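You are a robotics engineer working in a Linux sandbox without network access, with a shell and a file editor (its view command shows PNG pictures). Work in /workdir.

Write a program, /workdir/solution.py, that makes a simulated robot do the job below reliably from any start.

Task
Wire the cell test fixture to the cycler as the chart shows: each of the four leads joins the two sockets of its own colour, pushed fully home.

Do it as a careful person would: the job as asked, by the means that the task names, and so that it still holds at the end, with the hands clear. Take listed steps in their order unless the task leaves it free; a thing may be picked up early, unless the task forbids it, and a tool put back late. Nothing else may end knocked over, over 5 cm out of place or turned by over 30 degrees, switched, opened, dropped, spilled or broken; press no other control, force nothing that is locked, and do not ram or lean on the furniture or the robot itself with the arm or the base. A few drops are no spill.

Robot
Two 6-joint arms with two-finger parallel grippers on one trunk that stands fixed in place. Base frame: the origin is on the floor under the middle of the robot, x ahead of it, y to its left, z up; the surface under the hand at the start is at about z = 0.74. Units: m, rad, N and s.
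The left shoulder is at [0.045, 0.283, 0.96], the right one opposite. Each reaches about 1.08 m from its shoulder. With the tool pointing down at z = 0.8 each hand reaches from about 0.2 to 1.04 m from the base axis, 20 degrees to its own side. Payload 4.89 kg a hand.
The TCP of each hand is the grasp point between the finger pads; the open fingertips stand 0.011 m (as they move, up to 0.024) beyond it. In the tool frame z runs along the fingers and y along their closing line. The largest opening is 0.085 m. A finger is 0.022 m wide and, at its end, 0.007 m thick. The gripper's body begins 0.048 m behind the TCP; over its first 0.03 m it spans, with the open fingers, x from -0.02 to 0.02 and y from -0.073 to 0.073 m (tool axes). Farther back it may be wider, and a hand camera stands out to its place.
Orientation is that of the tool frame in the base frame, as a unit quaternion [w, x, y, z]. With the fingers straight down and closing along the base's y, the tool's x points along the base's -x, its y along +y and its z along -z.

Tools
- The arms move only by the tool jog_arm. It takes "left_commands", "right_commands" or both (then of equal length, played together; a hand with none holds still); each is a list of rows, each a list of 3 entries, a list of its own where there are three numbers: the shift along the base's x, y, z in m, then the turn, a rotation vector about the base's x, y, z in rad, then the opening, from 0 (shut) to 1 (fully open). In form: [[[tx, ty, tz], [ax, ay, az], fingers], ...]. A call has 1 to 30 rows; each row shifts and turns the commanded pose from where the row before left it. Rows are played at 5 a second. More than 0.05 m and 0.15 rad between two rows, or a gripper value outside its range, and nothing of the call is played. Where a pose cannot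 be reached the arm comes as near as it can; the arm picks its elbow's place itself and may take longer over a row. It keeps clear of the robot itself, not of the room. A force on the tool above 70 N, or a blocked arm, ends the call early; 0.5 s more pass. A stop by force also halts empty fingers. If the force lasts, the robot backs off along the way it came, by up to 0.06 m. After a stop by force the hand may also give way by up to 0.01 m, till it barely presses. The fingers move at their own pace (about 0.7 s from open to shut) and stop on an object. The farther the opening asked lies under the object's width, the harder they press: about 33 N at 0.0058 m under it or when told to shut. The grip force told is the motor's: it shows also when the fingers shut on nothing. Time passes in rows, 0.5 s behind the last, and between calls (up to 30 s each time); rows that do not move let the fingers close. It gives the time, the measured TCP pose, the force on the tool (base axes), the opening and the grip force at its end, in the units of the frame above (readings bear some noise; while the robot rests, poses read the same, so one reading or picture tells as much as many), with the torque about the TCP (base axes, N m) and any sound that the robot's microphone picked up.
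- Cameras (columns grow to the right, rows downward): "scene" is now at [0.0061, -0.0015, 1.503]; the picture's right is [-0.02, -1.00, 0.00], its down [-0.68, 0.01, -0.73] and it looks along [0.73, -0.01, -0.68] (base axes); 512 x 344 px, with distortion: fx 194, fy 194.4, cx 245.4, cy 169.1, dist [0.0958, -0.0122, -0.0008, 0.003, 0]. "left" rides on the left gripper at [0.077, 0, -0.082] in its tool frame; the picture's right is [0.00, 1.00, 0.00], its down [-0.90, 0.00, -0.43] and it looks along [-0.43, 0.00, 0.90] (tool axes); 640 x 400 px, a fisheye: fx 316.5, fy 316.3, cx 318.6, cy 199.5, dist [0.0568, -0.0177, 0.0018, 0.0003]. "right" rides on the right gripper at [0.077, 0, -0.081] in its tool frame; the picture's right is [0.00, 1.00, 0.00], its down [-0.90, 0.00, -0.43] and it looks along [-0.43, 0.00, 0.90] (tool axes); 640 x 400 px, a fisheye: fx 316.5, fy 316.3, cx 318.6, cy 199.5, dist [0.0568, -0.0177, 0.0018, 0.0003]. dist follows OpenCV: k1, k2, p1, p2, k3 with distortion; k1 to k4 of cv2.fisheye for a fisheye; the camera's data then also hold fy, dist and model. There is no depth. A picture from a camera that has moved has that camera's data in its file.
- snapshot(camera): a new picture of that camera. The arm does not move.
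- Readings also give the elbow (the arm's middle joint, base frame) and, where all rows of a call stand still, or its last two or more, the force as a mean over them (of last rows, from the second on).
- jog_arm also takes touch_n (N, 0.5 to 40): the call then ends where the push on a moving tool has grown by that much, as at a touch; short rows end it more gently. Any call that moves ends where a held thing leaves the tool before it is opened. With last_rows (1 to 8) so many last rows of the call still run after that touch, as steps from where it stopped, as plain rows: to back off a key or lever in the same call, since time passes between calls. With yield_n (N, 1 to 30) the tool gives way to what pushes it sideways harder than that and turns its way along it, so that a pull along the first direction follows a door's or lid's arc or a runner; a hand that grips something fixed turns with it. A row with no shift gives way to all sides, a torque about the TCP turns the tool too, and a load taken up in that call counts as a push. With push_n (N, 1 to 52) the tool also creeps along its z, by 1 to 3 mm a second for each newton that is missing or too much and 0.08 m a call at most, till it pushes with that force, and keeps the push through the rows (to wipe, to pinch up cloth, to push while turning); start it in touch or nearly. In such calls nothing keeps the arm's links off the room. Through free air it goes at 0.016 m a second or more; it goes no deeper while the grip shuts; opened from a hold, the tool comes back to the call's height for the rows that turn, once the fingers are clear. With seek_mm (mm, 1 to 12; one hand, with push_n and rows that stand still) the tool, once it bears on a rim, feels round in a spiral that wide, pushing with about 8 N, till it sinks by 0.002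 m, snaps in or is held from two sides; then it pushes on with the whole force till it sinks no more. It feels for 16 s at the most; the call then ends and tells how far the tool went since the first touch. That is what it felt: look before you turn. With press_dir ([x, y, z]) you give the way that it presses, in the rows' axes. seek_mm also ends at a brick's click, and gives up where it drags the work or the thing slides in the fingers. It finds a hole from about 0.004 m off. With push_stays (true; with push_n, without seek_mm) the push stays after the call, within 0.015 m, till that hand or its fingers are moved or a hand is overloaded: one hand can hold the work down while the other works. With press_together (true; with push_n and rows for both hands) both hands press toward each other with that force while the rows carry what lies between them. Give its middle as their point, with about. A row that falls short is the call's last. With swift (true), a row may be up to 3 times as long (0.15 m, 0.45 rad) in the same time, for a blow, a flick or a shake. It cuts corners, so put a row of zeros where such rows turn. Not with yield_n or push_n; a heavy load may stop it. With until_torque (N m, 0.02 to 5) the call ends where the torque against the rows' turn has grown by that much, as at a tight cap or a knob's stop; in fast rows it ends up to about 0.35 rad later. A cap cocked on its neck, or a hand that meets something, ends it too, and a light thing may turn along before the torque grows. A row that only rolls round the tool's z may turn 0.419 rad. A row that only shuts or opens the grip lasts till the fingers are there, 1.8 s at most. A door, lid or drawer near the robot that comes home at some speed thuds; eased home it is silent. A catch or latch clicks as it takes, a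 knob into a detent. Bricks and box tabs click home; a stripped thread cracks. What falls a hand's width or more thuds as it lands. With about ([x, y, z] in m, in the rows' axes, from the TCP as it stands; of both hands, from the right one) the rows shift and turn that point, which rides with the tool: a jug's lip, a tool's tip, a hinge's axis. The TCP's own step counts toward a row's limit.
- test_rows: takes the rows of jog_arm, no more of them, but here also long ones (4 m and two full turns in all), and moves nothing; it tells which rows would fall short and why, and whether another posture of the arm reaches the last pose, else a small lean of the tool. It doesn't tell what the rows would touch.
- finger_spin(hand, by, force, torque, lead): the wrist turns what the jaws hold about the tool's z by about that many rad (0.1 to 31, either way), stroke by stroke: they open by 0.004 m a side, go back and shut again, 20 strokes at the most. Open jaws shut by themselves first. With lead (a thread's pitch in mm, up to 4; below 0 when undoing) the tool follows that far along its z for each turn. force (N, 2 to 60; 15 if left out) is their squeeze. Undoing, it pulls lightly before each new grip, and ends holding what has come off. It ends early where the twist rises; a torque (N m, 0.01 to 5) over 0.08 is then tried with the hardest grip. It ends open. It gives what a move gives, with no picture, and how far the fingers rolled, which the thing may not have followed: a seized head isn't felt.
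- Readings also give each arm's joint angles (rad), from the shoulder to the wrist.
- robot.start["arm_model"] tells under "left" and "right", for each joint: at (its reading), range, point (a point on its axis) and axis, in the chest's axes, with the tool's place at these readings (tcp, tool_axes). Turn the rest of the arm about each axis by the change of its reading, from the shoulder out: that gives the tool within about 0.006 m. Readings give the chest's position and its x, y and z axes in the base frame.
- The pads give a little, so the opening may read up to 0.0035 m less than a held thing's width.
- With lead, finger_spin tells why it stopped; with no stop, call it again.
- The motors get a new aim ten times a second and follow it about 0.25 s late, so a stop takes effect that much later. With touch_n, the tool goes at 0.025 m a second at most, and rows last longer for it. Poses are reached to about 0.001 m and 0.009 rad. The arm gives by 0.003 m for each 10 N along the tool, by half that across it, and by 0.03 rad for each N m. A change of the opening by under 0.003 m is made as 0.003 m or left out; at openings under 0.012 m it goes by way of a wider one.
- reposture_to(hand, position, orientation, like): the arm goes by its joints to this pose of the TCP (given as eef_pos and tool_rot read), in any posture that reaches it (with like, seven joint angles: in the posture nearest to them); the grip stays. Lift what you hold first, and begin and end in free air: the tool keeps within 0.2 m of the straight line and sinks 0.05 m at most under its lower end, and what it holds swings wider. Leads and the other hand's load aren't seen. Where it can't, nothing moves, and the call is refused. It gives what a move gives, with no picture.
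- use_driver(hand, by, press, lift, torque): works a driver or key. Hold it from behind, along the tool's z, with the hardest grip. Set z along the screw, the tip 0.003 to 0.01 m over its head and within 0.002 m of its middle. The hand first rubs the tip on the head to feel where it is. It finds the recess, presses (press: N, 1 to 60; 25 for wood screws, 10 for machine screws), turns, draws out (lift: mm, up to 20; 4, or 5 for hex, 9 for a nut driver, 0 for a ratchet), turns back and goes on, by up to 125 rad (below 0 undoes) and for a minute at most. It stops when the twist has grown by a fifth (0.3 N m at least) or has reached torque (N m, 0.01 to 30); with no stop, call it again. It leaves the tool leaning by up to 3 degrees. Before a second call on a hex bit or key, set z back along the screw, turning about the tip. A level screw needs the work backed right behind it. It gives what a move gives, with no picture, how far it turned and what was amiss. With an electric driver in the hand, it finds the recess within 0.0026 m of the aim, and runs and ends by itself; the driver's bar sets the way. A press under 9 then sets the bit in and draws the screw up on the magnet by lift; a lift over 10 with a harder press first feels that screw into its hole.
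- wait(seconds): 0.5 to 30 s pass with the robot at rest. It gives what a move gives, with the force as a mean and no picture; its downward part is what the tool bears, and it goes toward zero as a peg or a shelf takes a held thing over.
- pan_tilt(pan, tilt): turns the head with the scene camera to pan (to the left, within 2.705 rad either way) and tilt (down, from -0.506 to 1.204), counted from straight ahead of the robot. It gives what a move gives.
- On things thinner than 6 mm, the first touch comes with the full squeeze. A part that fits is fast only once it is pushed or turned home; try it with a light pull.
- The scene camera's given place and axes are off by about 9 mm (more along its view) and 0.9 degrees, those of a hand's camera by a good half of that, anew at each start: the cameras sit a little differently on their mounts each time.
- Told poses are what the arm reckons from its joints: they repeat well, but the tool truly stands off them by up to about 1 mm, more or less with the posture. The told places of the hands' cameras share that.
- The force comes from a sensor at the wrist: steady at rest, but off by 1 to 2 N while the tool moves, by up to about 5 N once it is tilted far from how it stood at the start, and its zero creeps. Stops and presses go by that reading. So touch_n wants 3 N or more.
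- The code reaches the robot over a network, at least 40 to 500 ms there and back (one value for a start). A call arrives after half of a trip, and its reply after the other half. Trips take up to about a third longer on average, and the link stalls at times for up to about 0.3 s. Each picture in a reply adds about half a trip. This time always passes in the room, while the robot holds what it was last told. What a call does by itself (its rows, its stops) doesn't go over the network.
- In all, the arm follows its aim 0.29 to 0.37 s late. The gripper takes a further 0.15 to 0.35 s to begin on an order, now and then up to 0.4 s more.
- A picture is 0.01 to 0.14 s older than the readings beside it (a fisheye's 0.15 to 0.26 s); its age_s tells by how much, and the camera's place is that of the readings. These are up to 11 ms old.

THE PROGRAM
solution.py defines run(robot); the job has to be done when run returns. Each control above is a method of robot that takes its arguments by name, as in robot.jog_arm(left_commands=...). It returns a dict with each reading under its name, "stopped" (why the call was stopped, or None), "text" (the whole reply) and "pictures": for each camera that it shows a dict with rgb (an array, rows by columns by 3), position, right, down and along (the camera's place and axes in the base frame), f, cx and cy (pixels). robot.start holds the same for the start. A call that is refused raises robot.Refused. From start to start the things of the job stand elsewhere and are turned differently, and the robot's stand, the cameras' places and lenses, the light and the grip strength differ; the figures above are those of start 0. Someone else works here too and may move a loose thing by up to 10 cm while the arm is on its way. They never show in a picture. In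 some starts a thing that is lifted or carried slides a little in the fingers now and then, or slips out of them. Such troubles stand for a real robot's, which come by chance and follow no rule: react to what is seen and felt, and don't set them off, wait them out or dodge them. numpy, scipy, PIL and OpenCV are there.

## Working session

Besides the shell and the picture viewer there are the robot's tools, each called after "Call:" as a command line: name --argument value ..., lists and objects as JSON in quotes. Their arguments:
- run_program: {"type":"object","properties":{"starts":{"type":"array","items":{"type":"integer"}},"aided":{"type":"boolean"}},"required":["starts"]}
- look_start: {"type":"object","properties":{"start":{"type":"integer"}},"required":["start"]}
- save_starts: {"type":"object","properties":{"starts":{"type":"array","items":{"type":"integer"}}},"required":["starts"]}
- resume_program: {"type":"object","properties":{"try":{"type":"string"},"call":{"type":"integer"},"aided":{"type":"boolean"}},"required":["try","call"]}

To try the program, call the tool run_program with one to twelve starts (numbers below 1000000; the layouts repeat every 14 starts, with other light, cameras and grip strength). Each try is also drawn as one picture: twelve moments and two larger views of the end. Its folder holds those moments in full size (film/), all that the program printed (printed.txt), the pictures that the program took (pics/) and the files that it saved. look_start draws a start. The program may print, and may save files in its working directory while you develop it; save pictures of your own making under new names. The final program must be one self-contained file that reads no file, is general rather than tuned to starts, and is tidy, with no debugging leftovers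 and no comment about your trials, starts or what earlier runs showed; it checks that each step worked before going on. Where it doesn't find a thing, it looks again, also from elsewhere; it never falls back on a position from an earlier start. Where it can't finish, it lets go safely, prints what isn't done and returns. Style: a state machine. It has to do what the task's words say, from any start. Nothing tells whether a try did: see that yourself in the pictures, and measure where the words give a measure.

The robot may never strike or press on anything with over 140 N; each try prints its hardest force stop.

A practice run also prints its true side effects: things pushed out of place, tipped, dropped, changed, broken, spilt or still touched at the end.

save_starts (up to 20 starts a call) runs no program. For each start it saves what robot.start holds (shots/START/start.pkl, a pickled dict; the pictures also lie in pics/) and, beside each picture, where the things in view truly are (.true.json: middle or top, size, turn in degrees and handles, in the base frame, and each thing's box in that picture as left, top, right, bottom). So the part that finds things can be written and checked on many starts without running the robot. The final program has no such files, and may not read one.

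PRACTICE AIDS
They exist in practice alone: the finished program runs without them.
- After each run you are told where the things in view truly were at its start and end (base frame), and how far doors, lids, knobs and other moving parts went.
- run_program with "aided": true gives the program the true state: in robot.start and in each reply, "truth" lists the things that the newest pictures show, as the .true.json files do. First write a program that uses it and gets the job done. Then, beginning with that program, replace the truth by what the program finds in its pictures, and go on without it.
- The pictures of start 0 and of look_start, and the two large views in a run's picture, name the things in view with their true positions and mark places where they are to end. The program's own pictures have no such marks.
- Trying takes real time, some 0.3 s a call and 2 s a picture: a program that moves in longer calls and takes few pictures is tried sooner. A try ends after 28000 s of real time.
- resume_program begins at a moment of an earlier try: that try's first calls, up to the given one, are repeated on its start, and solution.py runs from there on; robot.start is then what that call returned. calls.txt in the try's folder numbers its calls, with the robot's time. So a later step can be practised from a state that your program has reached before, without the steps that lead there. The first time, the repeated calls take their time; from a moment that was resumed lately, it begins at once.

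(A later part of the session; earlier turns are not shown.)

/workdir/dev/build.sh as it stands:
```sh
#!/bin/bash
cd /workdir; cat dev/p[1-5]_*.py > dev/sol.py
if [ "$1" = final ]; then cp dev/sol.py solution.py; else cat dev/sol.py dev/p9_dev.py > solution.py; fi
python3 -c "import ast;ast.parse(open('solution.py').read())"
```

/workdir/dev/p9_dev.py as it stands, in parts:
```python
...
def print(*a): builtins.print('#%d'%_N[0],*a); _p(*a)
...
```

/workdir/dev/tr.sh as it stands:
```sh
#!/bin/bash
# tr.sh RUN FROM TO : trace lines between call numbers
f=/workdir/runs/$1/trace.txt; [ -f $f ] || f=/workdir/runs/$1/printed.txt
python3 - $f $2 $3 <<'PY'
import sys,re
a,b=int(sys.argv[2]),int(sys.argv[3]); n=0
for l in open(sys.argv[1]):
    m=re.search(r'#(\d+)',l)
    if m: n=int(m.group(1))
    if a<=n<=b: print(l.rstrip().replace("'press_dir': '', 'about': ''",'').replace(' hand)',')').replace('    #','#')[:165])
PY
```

```bash
cd /workdir/dev; python3 res.py 024_start706 226 choose </dev/null
```

```text
(no output)
```

Call:
resume_program --try "024_start706" --call 226 --aided true

```text
start 706: the program ran to its end; ended at 1060 s after 216 calls; force stops 0; side effects: none; picture: runs/025_start706/film.png
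truly, at the start (base frame, m): blue test lead middle [0.68, 0.385, 0.742]; blue banana plug middle [0.618, 0.217, 0.746], turned 167.0 degrees; blue banana plug middle [0.661, 0.207, 0.746], turned 167.0 degrees; red test lead middle [0.797, 0.361, 0.743]; red banana plug middle [0.747, 0.19, 0.746], turned 169.0 degrees; red banana plug middle [0.79, 0.182, 0.746], turned 169.0 degrees; yellow test lead middle [0.626, -0.051, 0.742]; yellow banana plug middle [0.669, 0.122, 0.746], turned -21.0 degrees; yellow banana plug middle [0.71, 0.106, 0.746], turned -21.0 degrees; black test lead middle [0.759, -0.19, 0.743]; black banana plug middle [0.697, -0.023, 0.746], turned 13.0 degrees; black banana plug middle [0.74, -0.013, 0.746], turned 13.0 degrees
truly, at the end (base frame, m): blue test lead middle [0.691, 0.076, 0.759]; blue banana plug middle [0.832, -0.08, 0.786], turned -90.0 degrees; blue banana plug middle [0.832, 0.18, 0.786], turned -90.0 degrees; red test lead middle [0.685, 0.147, 0.758]; red banana plug middle [0.832, 0.28, 0.786], turned -90.0 degrees; red banana plug middle [0.832, 0.02, 0.786], turned -90.0 degrees; yellow test lead middle [0.762, 0.145, 0.77]; yellow banana plug middle [0.832, 0.33, 0.786], turned 90.0 degrees; yellow banana plug middle [0.832, -0.03, 0.786], turned -90.0 degrees; black test lead middle [0.686, 0.049, 0.759]; black banana plug middle [0.832, 0.23, 0.786], turned -90.0 degrees; black banana plug middle [0.832, -0.13, 0.786], turned -90.0 degrees
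#13 black plug: another cord is in its way
#58 black plug: the carry ended early
#72 black plug: the carry ended early
#107 red plug: it does not lie free, so it is drawn out by its cord
#126 red plug: another cord is in its way
#216 All four leads are plugged in and pushed home.
{'take': 7, 'relay': 2, 'aim': 5, 'withdraw': 0, 'reseat': 9, 'tug': 1} seeks 0
```

```bash
cd /workdir; cp dev/sol.py dev/sol_v025.py; grep -E "^\s+\[(choose.*at|rake|relay|tug|check)|plug:" runs/025_start706/trace.txt | cut -c1-150 | head -50; dev/tr.sh 025_start706 12 17; dev/tr.sh 025_start706 52 75
```

```text
  [choose #4] black left->left at [697.7 -24.2] yaw 103 sc 0.85 | along -8 twist 0 tilt 11 lean 0 cost 3.7 clut 1 land 0 retreat 35
black plug: another cord is in its way
  [rake #14] 
  [relay #15] 
  [choose #20] yellow left->left at [694.7  14.8] yaw -85 sc 1.01 | along -8 twist 0 tilt 11 lean 0 cost 0.0 clut 0 land 0 retreat 35
  [check #39] yellow left out -0.5
  [check #47] yellow left out -0.3
  [choose #50] black left->left at [756.2  64.3] yaw 50 sc 1.05 | along -8 twist 0 tilt 11 lean 0 cost 9.0 clut 1 land 60 retreat 35
black plug: the carry ended early
  [choose #64] black left->left at [789.2 145.8] yaw 30 sc 1.00 | along -8 twist 0 tilt 11 lean 0 cost 4.0 clut 1 land -10 retreat 35
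black plug: the carry ended early
  [choose #78] black left->left at [762.2 158.8] yaw 37 sc 1.00 | along -8 twist 0 tilt 11 lean 0 cost 4.1 clut 1 land -10 retreat 35
  [check #96] black left out -0.7
  [check #104] black left out -0.7
red plug: it does not lie free, so it is drawn out by its cord
  [tug #114] 
  [choose #118] red right->right at [747.2 138.8] yaw -5 sc 1.08 | along -8 twist 0 tilt 11 lean 0 cost 0.0 clut 0 land 0 retreat 35
red plug: another cord is in its way
  [rake #127] 
  [relay #128] 
  [choose #133] red right->right at [692.7  79.3] yaw -17 sc 1.10 | along -8 twist 0 tilt 11 lean 0 cost 3.8 clut 1 land 30 retreat 0
  [check #149] red right out -0.9
  [check #156] red right out -0.9
  [check #158] black right out -0.7
  [check #166] black right out -0.9
  [check #168] blue right out -0.5
  [check #175] blue right out -0.8
  [check #177] yellow right out -0.1
  [check #184] yellow right out -0.8
  [check #191] yellow right out -0.7
  [check #194] blue left out -0.4
  [check #202] blue left out -0.5
  [check #204] black left out -0.4
  [check #206] red left out -0.2
  [check #213] red left out -0.4
  [check #215] yellow left out -0.2
#12 583s l touch=9 [0.7807, 0.2289, 0.8103] [0.4, -0.3, 0.9] 0.0132
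  [carry #12]
black plug: another cord is in its way
  [aim #13] grip [-6.9 -0.3 25.3] tilt 10.9 gap 13.2 hole [0.  0.  0.2]
#14 595s l touch=9 [0.7343, 0.23, 0.7898] [0.7, -0.1, 0.5] 0.0127
  [rake #14]
#15 608s l touch=9 [0.7418, 0.0444, 0.784] [0.3, 0.4, 0.2] 0.0132
  [relay #15]
#16 610s l touch=4 [0.7427, 0.0444, 0.7716] [0.0, 0.4, 0.7] 0.0132 row 6 (left): touch
  [set_down #17]
  [approach #52] black left->left at [756.2  65.3] yaw 50 sc 1.11 | along -8 twist 0 tilt 11 lean 0 cost 7.2 clut 1 land 50 retreat 35
#54 700s l touch=4 [0.781, 0.0954, 0.7655] [0.5, 0.5, 2.3] 0.0284
#55 704s l touch=6 [0.7492, 0.0565, 0.7706] [0.8, 0.3, 0.0] 0.0284
#57 706s l touch=9 [0.7487, 0.0554, 0.7726] [-1.7, -1.4, 4.8] 0.0127 row 1 (left): touch
  [take #57] grip [-6.9  0.  24.5] tilt 11.0 gap 12.7
#58 714s l touch=9 [0.7652, 0.1417, 0.8333] [2.1, -5.1, -0.9] 0.0127 row 7 (left): touch
black plug: the carry ended early
  [carry #58]
#59 715s l touch=9 [0.7589, 0.1411, 0.833] [2.9, -7.0, -1.1] 0.0127
#60 719s l touch=4 [0.7598, 0.1408, 0.7813] [1.9, -4.8, 0.4] 0.0127 row 17 (left): touch
  [set_down #61]
  [choose #64] black left->left at [789.2 145.8] yaw 30 sc 1.00 | along -8 twist 0 tilt 11 lean 0 cost 4.0 clut 1 land -10 retreat 35
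  [approach #66] black left->left at [789.7 147.8] yaw 32 sc 1.03 | along -8 twist 0 tilt 11 lean 0 cost 9.5 clut 1 land -40 retreat 35
#68 736s l touch=4 [0.7464, 0.1207, 0.7687] [0.1, -0.1, 1.8] 0.0275 row 9 (left): touch
#69 739s l touch=6 [0.7803, 0.1419, 0.7709] [0.2, -0.6, -0.1] 0.0275
#71 743s l touch=9 [0.7502, 0.1234, 0.7724] [1.1, -0.2, -1.1] 0.0132
  [take #71] grip [-6.6  0.  26.2] tilt 11.0 gap 13.2
#72 748s l touch=9 [0.7579, 0.1491, 0.8359] [1.7, -5.7, -0.9] 0.0135 row 4 (left): touch
black plug: the carry ended early
  [carry #72]
#73 750s l touch=9 [0.7577, 0.149, 0.8357] [1.7, -5.4, -1.2] 0.0135
#74 753s l touch=4 [0.7574, 0.148, 0.7854] [1.7, -4.7, 0.5] 0.0135 row 15 (left): touch
  [set_down #75]
```

```bash
cd /workdir; awk 'length>130 {print FILENAME": "FNR": "length}' dev/p[1-5]_*.py; python3 - <<'EOF'
import ast,re,collections
src=open('/workdir/dev/sol.py').read(); t=ast.parse(src)
names=set()
for n in ast.walk(t):
    if isinstance(n,(ast.FunctionDef,ast.ClassDef)): names.add(n.name)
    if isinstance(n,ast.Name) and isinstance(n.ctx,ast.Store): names.add(n.id)
    if isinstance(n,ast.Attribute) and isinstance(n.ctx,ast.Store): names.add(n.attr)
print('used once:',[n for n in sorted(names) if len(re.findall(r'\b%s\b'%n,src))==1])
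print(len(src.splitlines()))
EOF
```

```text
dev/p3_held.py: 95: 142
dev/p3_held.py: 191: 132
dev/p5_job.py: 48: 131
dev/p5_job.py: 114: 140
dev/p5_job.py: 166: 138
dev/p5_job.py: 481: 147
used once: []
1445
```

```bash
cd /workdir; cat dev/build.sh; wc -l dev/p*.py; awk 'length>130 {print FILENAME": "FNR": "length}' dev/p[1-5]*.py
```

```text
#!/bin/bash
cd /workdir; cat dev/p[1-5]_*.py > dev/sol.py
if [ "$1" = final ]; then cp dev/sol.py solution.py; else cat dev/sol.py dev/p9_dev.py > solution.py; fi
python3 -c "import ast;ast.parse(open('solution.py').read())"
  194 dev/p1_vision.py
  223 dev/p2_calib.py
  235 dev/p3_held.py
  294 dev/p4_motion.py
  499 dev/p5_job.py
   40 dev/p9_dev.py
 1485 total
dev/p3_held.py: 95: 142
dev/p3_held.py: 191: 132
dev/p5_job.py: 48: 131
dev/p5_job.py: 114: 140
dev/p5_job.py: 166: 138
dev/p5_job.py: 481: 147
```

```bash
cd /workdir; cat dev/p1_vision.py dev/p2_calib.py
```

```text
"""Wire the cell test fixture to the cycler: four leads, each between the two sockets of its colour."""
import collections
import itertools

import cv2
import numpy as np
from scipy.optimize import least_squares
from scipy.spatial.transform import Rotation

COLOURS = ("red", "black", "blue", "yellow")
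HANDS = ("left", "right")
SIDE = {"left": 1.0, "right": -1.0}
UP = np.array([0.0, 0.0, 1.0])
BENCH_Z = 0.74

# A banana plug, along its axis from its middle (m): strain relief, square body, pin.
RELIEF_END, BODY_REAR, BODY_FRONT, PIN_TIP = -0.0326, -0.0222, 0.0125, 0.0295
BODY_HALF, BODY_ROUNDING, PIN_RADIUS, CORD_RADIUS = 0.00645, 0.0019, 0.002, 0.00175

# A panel holds a level row of four coloured discs, each round a hole.
SOCKET_PITCH, SOCKET_HEIGHT, DISC_RADIUS = 0.05, 0.046, 0.011

# An envelope that holds either housing, from the middle of its socket row and from the bench.
HOUSING_INNER, HOUSING_OUTER, HOUSING_HEIGHT = 0.11, 0.19, 0.103

MAT_RGB = np.array([100.0, 180.0, 143.0])
LEAD_RGB = np.array([[215.0, 45.0, 45.0], [35.0, 40.0, 40.0], [50.0, 110.0, 215.0], [240.0, 215.0, 60.0]])


def heading(yaw):
    return np.array([np.cos(yaw), np.sin(yaw), 0.0])


def wrap(angle):
    return (angle + np.pi) % (2 * np.pi) - np.pi


def ramp(value, low, high):
    return np.clip((value - low) / (high - low), 0.0, 1.0)


def turn(vector):
    return Rotation.from_rotvec(vector).as_matrix()


# ---------------------------------------------------------------- pictures

class View:
    """One picture of a hand's fisheye camera, with its geometry and colour maps."""

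    def __init__(self, picture, mount=np.zeros(6)):
        axes = np.array([picture["right"], picture["down"], picture["along"]], float).T
        u, _, vt = np.linalg.svd(axes)
        self.told = (np.array(picture["position"], float), u @ vt)
        self.focal = np.array([picture["f"], picture["fy"]])
        self.centre = np.array([picture["cx"], picture["cy"]])
        self.dist = np.array(picture["dist"], float)
        self.set_mount(mount)
        self.rgb = self.balance(np.asarray(picture["rgb"], np.float32))
        self.maps = self.colour_maps(self.rgb)
        self.fingers = []

    def set_mount(self, mount):
        """Corrects the told pose by a shift and a turn, both in the camera's own axes."""
        position, axes = self.told
        self.position = position + axes @ mount[:3]
        self.axes = axes @ turn(mount[3:])

    @staticmethod
    def balance(rgb):
        """Evens out brightness and colour cast by the bench mat."""
        r, g, b = rgb[..., 0], rgb[..., 1], rgb[..., 2]
        mat = (g > 1.3 * r) & (g > 1.08 * b) & (g > 70)
        if mat.sum() < 2000:
            return rgb
        return (rgb * (MAT_RGB / np.median(rgb[mat], axis=0))).astype(np.float32)

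    @staticmethod
    def colour_maps(rgb):
        smooth = cv2.GaussianBlur(rgb, (0, 0), 0.6)
        r, g, b = smooth[..., 0], smooth[..., 1], smooth[..., 2]
        top = np.maximum(np.maximum(r, g), b)
        spread = top - np.minimum(np.minimum(r, g), b)
        scale = top + 15.0
        return {
            "red": ramp((r - np.maximum(g, b)) / scale, 0.05, 0.35) * ramp(np.minimum(g - b, g - 0.55 * r) / scale, 0.14, 0.04),
            "yellow": (ramp((np.minimum(r, g) - b) / scale, 0.03, 0.2)
                       * ramp(r / (g + 1), 0.7, 0.88) * ramp(g / (r + 1), 0.5, 0.7)),
            "blue": ramp((b - g) / scale, 0.03, 0.2) * ramp((b - r) / scale, 0.25, 0.45),
            "black": ramp(top, 115.0, 75.0) * ramp(spread, 42.0, 20.0),
            "grey": ramp(spread / scale, 0.3, 0.16) * ramp(top, 60.0, 95.0),
            "mat": ramp((g - r) / scale, 0.16, 0.3) * ramp((g - b) / scale, 0.0, 0.1) * ramp(top, 30.0, 55.0),
        }

    def distort(self, angle):
        square = angle * angle
        k = self.dist
        return 1 + square * (k[0] + square * (k[1] + square * (k[2] + square * k[3])))

    def project(self, points):
        local = (np.asarray(points, float) - self.position) @ self.axes
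        radius = np.hypot(local[..., 0], local[..., 1]) + 1e-12
        angle = np.arctan2(radius, local[..., 2])
        return self.centre + self.focal * local[..., :2] * (angle * self.distort(angle) / radius)[..., None]

    def ray(self, pixels):
        flat = (np.asarray(pixels, float) - self.centre) / self.focal
        radius = np.hypot(flat[..., 0], flat[..., 1]) + 1e-12
        angle = radius
        for _ in range(8):
            angle = radius / self.distort(angle)
        local = np.concatenate([flat * (np.sin(angle) / radius)[..., None], np.cos(angle)[..., None]], -1)
        return local @ self.axes.T

    def on_plane(self, pixels, point, normal):
        rays = self.ray(pixels)
        return self.position + rays * (((point - self.position) @ normal) / (rays @ normal))[..., None]

    def sample(self, image, points):
        """Values of an image where the points appear; zero outside the picture."""
        pixels = self.project(points).astype(np.float32)
        grid = pixels.reshape(-1, pixels.shape[-2], 2)
        values = cv2.remap(image, grid, None, cv2.INTER_LINEAR, borderValue=0)
        return values.reshape(pixels.shape[:-1] + image.shape[2:])


# ---------------------------------------------------------------- sockets

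class Panel:
    """A row of four sockets; yaw is the direction in which a plug goes in."""

    def __init__(self, middle, yaw, order):
        self.middle, self.yaw, self.order = np.array(middle, float), yaw, tuple(order)

    @property
    def inward(self):
        return heading(self.yaw)

    @property
    def across(self):
        return heading(self.yaw + np.pi / 2)

    def slot(self, index):
        return self.middle + (index - 1.5) * SOCKET_PITCH * self.across

    def socket(self, colour):
        return self.slot(self.order.index(colour))

    def circle(self, centre, radius, count=24):
        angles = np.arange(count) * 2 * np.pi / count
        return centre + radius * (np.cos(angles)[:, None] * self.across + np.sin(angles)[:, None] * UP)


def disc_scores(view, panel, centre):
    """How much a place looks like a disc of each colour on a grey panel."""
    inside, outside = panel.circle(centre, 0.62 * DISC_RADIUS), panel.circle(centre, 1.3 * DISC_RADIUS)
    surround = view.sample(view.maps["grey"], outside).mean()
    return np.array([view.sample(view.maps[colour], inside).mean() for colour in COLOURS]) * surround


def find_panels(view):
    """All socket rows in a picture as (score, panel), best first."""
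    level = np.array([0.0, 0.0, BENCH_Z + SOCKET_HEIGHT])
    blobs = []
    for colour in ("red", "yellow", "blue"):
        count, _, stats, centres = cv2.connectedComponentsWithStats((view.maps[colour] > 0.5).astype(np.uint8))
        for area, pixel in zip(stats[1:, cv2.CC_STAT_AREA], centres[1:]):
            if area < 15 or view.ray(pixel)[2] > -0.1:
                continue
            place = view.on_plane(pixel, level, UP)
            full = np.pi * (DISC_RADIUS * view.focal[0] / np.linalg.norm(place - view.position)) ** 2
            if 0.2 * full < area < 1.8 * full:
                blobs.append((colour, place))
    rows = []
    for (colour_a, a), (colour_b, b) in itertools.combinations(blobs, 2):
        if b[1] < a[1]:
            a, b = b, a
        steps = np.linalg.norm(b - a) / SOCKET_PITCH
        count = int(round(steps))
        yaw = np.arctan2(b[1] - a[1], b[0] - a[0]) - np.pi / 2
        if colour_a == colour_b or not 1 <= count <= 3 or abs(steps / count - 1) > 0.15 or abs(yaw) > 0.7:
            continue
        for first in range(4 - count):
            places = [a + (b - a) * (index - first) / count for index in range(4)]
            panel = Panel(np.mean(places, axis=0), yaw, COLOURS)
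            table = np.array([disc_scores(view, panel, place) for place in places])
            order = max(itertools.permutations(range(4)), key=lambda o: table[range(4), o].sum())
            panel.order = tuple(COLOURS[index] for index in order)
            rows.append((table[range(4), order].mean(), panel))
    found = []
    for score, panel in sorted(rows, key=lambda row: -row[0]):
        if score > 0.8 and all(np.linalg.norm(panel.middle - other.middle) > 0.15 for _, other in found):
            found.append((score, panel))
    return found


def plane_grid(centre, first, second, half, step):
    """Points of a square patch; columns run along first, rows along second."""
    ticks = np.arange(-round(half / step), round(half / step) + 1) * step
    a, b = np.meshgrid(ticks, ticks)
    return centre + a[..., None] * first + b[..., None] * second, a, b


def disc_pixel(view, panel, colour):
    """Where the middle of a socket's disc appears, or None if the disc is not seen whole."""
    centre = panel.socket(colour)
    for _ in range(6):
        points, a, b = plane_grid(centre, panel.across, UP, 0.0145, 0.0005)
        weight = view.sample(view.maps[colour], points) * (np.hypot(a, b) < 0.0145)
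        if weight.sum() < 300:
            return None
        weight = np.maximum(weight, np.hypot(a, b) < 0.005)
        centre = (points * weight[..., None]).sum((0, 1)) / weight.sum()
    whole = view.sample(view.maps[colour], panel.circle(centre, 0.7 * DISC_RADIUS)).mean() > 0.85
    framed = view.sample(view.maps["grey"], panel.circle(centre, 1.3 * DISC_RADIUS)).mean() > 0.85
    return view.project(centre) if whole and framed else None


def calibrate(views, panel):
    """Fits the camera's mount and the panel's place to views of the sockets from several sides.

    Returns (mount, panel), or None if too few sockets were seen or they disagree.
    """
    sightings = []
    for view in views:
        near = [row for _, row in find_panels(view) if np.linalg.norm(row.middle - panel.middle) < 0.03]
        for colour in COLOURS:
            pixel = disc_pixel(view, near[0] if near else panel, colour)
            if pixel is not None:
                sightings.append((view, colour, pixel))
    if len(sightings) < 12:
        return None
    spread = np.array([0.004] * 3 + [0.008] * 3)

    def misfit(x):
        row = Panel(x[6:9], x[9], panel.order)
        for view in views:
            view.set_mount(x[:6])
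        errors = [(view.project(row.socket(colour)) - pixel) / 0.5 for view, colour, pixel in sightings]
        return np.concatenate(errors + [x[:6] / spread, [(x[8] - BENCH_Z - SOCKET_HEIGHT) / 0.002]])

    fit = least_squares(misfit, np.r_[np.zeros(6), panel.middle, panel.yaw], x_scale=0.01, loss="soft_l1", f_scale=2.0)
    if np.median(np.abs(misfit(fit.x))) > 2.5:
        return None
    return fit.x[:6], Panel(fit.x[6:9], fit.x[9], panel.order)


# ---------------------------------------------------------------- plugs on the bench

def section(along, radius, count=12):
    angles = (np.arange(count) + 0.5) * 2 * np.pi / count
    return np.c_[np.full(count, along), radius * np.cos(angles), radius * np.sin(angles)]


def rounded_box(low, high, radius):
    """Points whose convex hull is a box with rounded edges."""
    outward = np.array([step for step in itertools.product((0, 1), repeat=3) if any(step)], float)
    outward /= np.linalg.norm(outward, axis=1)[:, None]
    middle, half = (np.array(high) + low) / 2, (np.array(high) - low) / 2
    return np.vstack([middle + signs * (half - radius + radius * outward) for signs in itertools.product((-1, 1), repeat=3)])


BODY = rounded_box([BODY_REAR, -BODY_HALF, -BODY_HALF], [BODY_FRONT, BODY_HALF, BODY_HALF], BODY_ROUNDING)
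RIBBED_END = rounded_box([BODY_REAR, -0.0066, -0.0066], [-0.017, 0.0066, 0.0066], BODY_ROUNDING)
FRONT_END = rounded_box([0.004, -BODY_HALF, -BODY_HALF], [BODY_FRONT, BODY_HALF, BODY_HALF], BODY_ROUNDING)
RELIEF = np.vstack([section(RELIEF_END, 0.0028), section(RELIEF_END + 0.0007, 0.0032), section(BODY_REAR, 0.0046)])
CORD = np.vstack([section(RELIEF_END - 0.01, 0.0028), section(RELIEF_END, 0.0028)])
PIN = np.vstack([section(BODY_FRONT, PIN_RADIUS), section(PIN_TIP, PIN_RADIUS)])


class Plug:
    """A plug lying on the bench; yaw is the direction of its pin."""

    def __init__(self, colour, middle, yaw, score):
        self.colour, self.middle, self.yaw, self.score = colour, middle, yaw, score

    def point(self, along):
        return self.middle + along * heading(self.yaw)


def outline(shape, corners):
    """Soft mask of the convex hull of points given in pixels."""
    mask = np.zeros(shape, np.uint8)
    hull = cv2.convexHull(np.round(corners * 16).astype(np.int32))
    cv2.fillConvexPoly(mask, hull, 1, cv2.LINE_8, 4)
    return mask


def plug_template(yaw, slant, step):
    """Weights on the colour map and on the grey map for a plug seen from a slanted direction."""
    size = 2 * int(0.042 / step) + 1

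    def draw(part):
        points = part @ turn(yaw * UP).T
        return outline((size, size), (points[:, :2] - points[:, 2:] * slant) / step + size // 2)

    body, relief, pin = draw(BODY), draw(RELIEF), draw(PIN)
    solid = body | relief
    rim = cv2.dilate(body, np.ones((2 * int(0.003 / step) + 1,) * 2, np.uint8)) & ~solid & 1
    pin &= ~solid & 1
    on_colour = solid / solid.sum() - 0.8 * rim / rim.sum() - 0.15 * pin / max(pin.sum(), 1)
    return on_colour.astype(np.float32), (0.25 * pin / max(pin.sum(), 1)).astype(np.float32)


def fit_plug(view, colour, seed, yaws, reach, step):
    """The best place and direction for a plug near the seed."""
    ray = seed - view.position
    points, _, _ = plane_grid(seed, heading(0), heading(np.pi / 2), int(0.042 / step) * step + reach, step)
    coloured, grey = view.sample(view.maps[colour], points), view.sample(view.maps["grey"], points)
    best = Plug(colour, seed, 0.0, -np.inf)
    for yaw in yaws:
        on_colour, on_grey = plug_template(yaw, ray[:2] / ray[2], step)
        scores = cv2.matchTemplate(coloured, on_colour, cv2.TM_CCORR) + cv2.matchTemplate(grey, on_grey, cv2.TM_CCORR)
        _, score, _, (column, row) = cv2.minMaxLoc(scores)
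        if score > best.score:
            shift = np.array([column - len(scores) // 2, row - len(scores) // 2, 0]) * step
            best = Plug(colour, seed + shift, wrap(yaw), score)
    return best


def segment_gap(points, start, end):
    """Distance from each point to a line segment."""
    span = end - start
    share = np.clip((points - start) @ span / (span @ span), 0.0, 1.0)
    return np.linalg.norm(points - start - share[..., None] * span, axis=-1)


class Bench:
    """The work surface, the two panels (by the hand that serves each) and the plugs already seated."""

    def __init__(self, panels):
        self.panels = panels
        self.middle = np.mean([panel.middle for panel in panels.values()], axis=0)
        self.z = self.middle[2] - SOCKET_HEIGHT
        self.area = self.middle - [0.1, 0.0, 0.0], 0.48
        self.seated = set()

    def open_sockets(self, colour):
        return [hand for hand in HANDS if (hand, colour) not in self.seated]

    def depth(self, points):
        """How far points lie in front of the panels."""
        return np.min([(panel.middle - points) @ panel.inward for panel in self.panels.values()], axis=0)

    def housing_gap(self, points):
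        """Distance from each point to the nearer of the two housings; negative inside."""
        gaps = []
        for hand, panel in self.panels.items():
            offset = points - panel.middle
            outward = SIDE[hand] * (offset @ panel.across)
            sides = np.stack([-(offset @ panel.inward), outward - HOUSING_OUTER, -HOUSING_INNER - outward,
                              points[..., 2] - self.z - HOUSING_HEIGHT], -1)
            gaps.append(np.linalg.norm(np.maximum(sides, 0), axis=-1) + np.minimum(sides.max(-1), 0))
        return np.min(gaps, axis=0)

    def fixed_gap(self, points):
        """Distance from the points to the housings and the seated plugs."""
        gap = self.housing_gap(points).min()
        for hand, colour in self.seated:
            socket, inward = self.panels[hand].socket(colour), self.panels[hand].inward
            gap = min(gap, segment_gap(points, socket, socket - 0.045 * inward).min() - 0.007)
        return gap

    def crowding(self, point):
        """How far a place lies within the strips before the panels where seated plugs and their cords hang."""
        return max(0.0, min(0.13 - self.depth(point), abs(point[1] - self.middle[1]) - 0.035))

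    def socket_for(self, plug):
        """The hand whose panel takes a plug: where its socket is open, and best on the side where its cord lies."""
        return min(self.open_sockets(plug.colour), key=lambda hand: np.linalg.norm(self.panels[hand].middle - plug.point(-0.15)))

    def is_seated_plug(self, view, colour, place):
        """Whether what seems to lie on the bench is a seated plug in the line of sight."""
        panels = [self.panels[hand] for hand in HANDS if (hand, colour) in self.seated]
        bodies = [panel.socket(colour) - out * panel.inward for panel in panels for out in (0.016, 0.035)]
        return any(segment_gap(body, view.position, place) < 0.015 for body in bodies)

    def find_lumps(self, view, colour, centre, half, radius):
        """Places on the mat, within a square round the centre, where a colour fills a radius; thickest first."""
        step = 0.001
        points, _, _ = plane_grid(np.r_[centre[:2], self.z + BODY_HALF], heading(0), heading(np.pi / 2), half, step)
        coloured = (view.sample(view.maps[colour], points) > 0.5).astype(np.uint8)
        coloured = cv2.morphologyEx(coloured, cv2.MORPH_CLOSE, np.ones((3, 3), np.uint8))
        thickness = cv2.distanceTransform(coloured, cv2.DIST_L2, 5) * step
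        near_mat = cv2.blur(view.sample(view.maps["mat"], points), (41, 41)) > 0.3
        _, patches, stats, _ = cv2.connectedComponentsWithStats((thickness > radius).astype(np.uint8))
        thick = (thickness > radius) & (stats[patches, cv2.CC_STAT_AREA] < 2000) & near_mat
        seeds, strength = points[thick], thickness[thick]
        keep = (self.housing_gap(seeds) > 0.002) & (self.depth(seeds) > -0.04)
        lumps = []
        while keep.any() and len(lumps) < 16:
            lumps.append(seeds[np.argmax(strength * keep)])
            keep &= np.linalg.norm(seeds - lumps[-1], axis=1) > 0.02
        return lumps

    def guess_plugs(self, view, colour, centre, half, radius):
        """Rough fits of a plug to each lump of its colour that is not a seated plug."""
        guesses = [fit_plug(view, colour, lump, np.radians(np.arange(0, 360, 10)), 0.02, 0.001)
                   for lump in self.find_lumps(view, colour, centre, half, radius)]
        return [plug for plug in guesses if plug.score > 0.55 and not self.is_seated_plug(view, colour, plug.middle)]

    def find_plugs(self, view, colour, centre, half):
        """Loose plugs of a colour that lie on the mat within a square round the centre, best first."""
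        plugs = [fit_plug(view, colour, plug.middle, plug.yaw + np.radians(np.arange(-8, 9, 1.6)), 0.003, 0.0005)
                 for plug in self.guess_plugs(view, colour, centre, half, 0.0035)]
        found = []
        for plug in sorted(plugs, key=lambda plug: -plug.score):
            body = plug.point(-0.0035)
            if plug.score < 0.7 or self.is_seated_plug(view, colour, plug.middle):
                continue
            if all(segment_gap(body, other.point(RELIEF_END - 0.01), other.point(PIN_TIP)) > 0.009 for other in found):
                sides, _, across = plane_grid(body, heading(plug.yaw), heading(plug.yaw + np.pi / 2), 0.02, 0.002)
                mat = view.sample(view.maps["mat"], sides)
                beside = mat[across > 0.009].mean(), mat[across < -0.009].mean()
                if min(beside) > 0.12 or (max(beside) > 0.3 and plug.score > 0.95):
                    found.append(plug)
        return found[:len(self.open_sockets(colour))]
```

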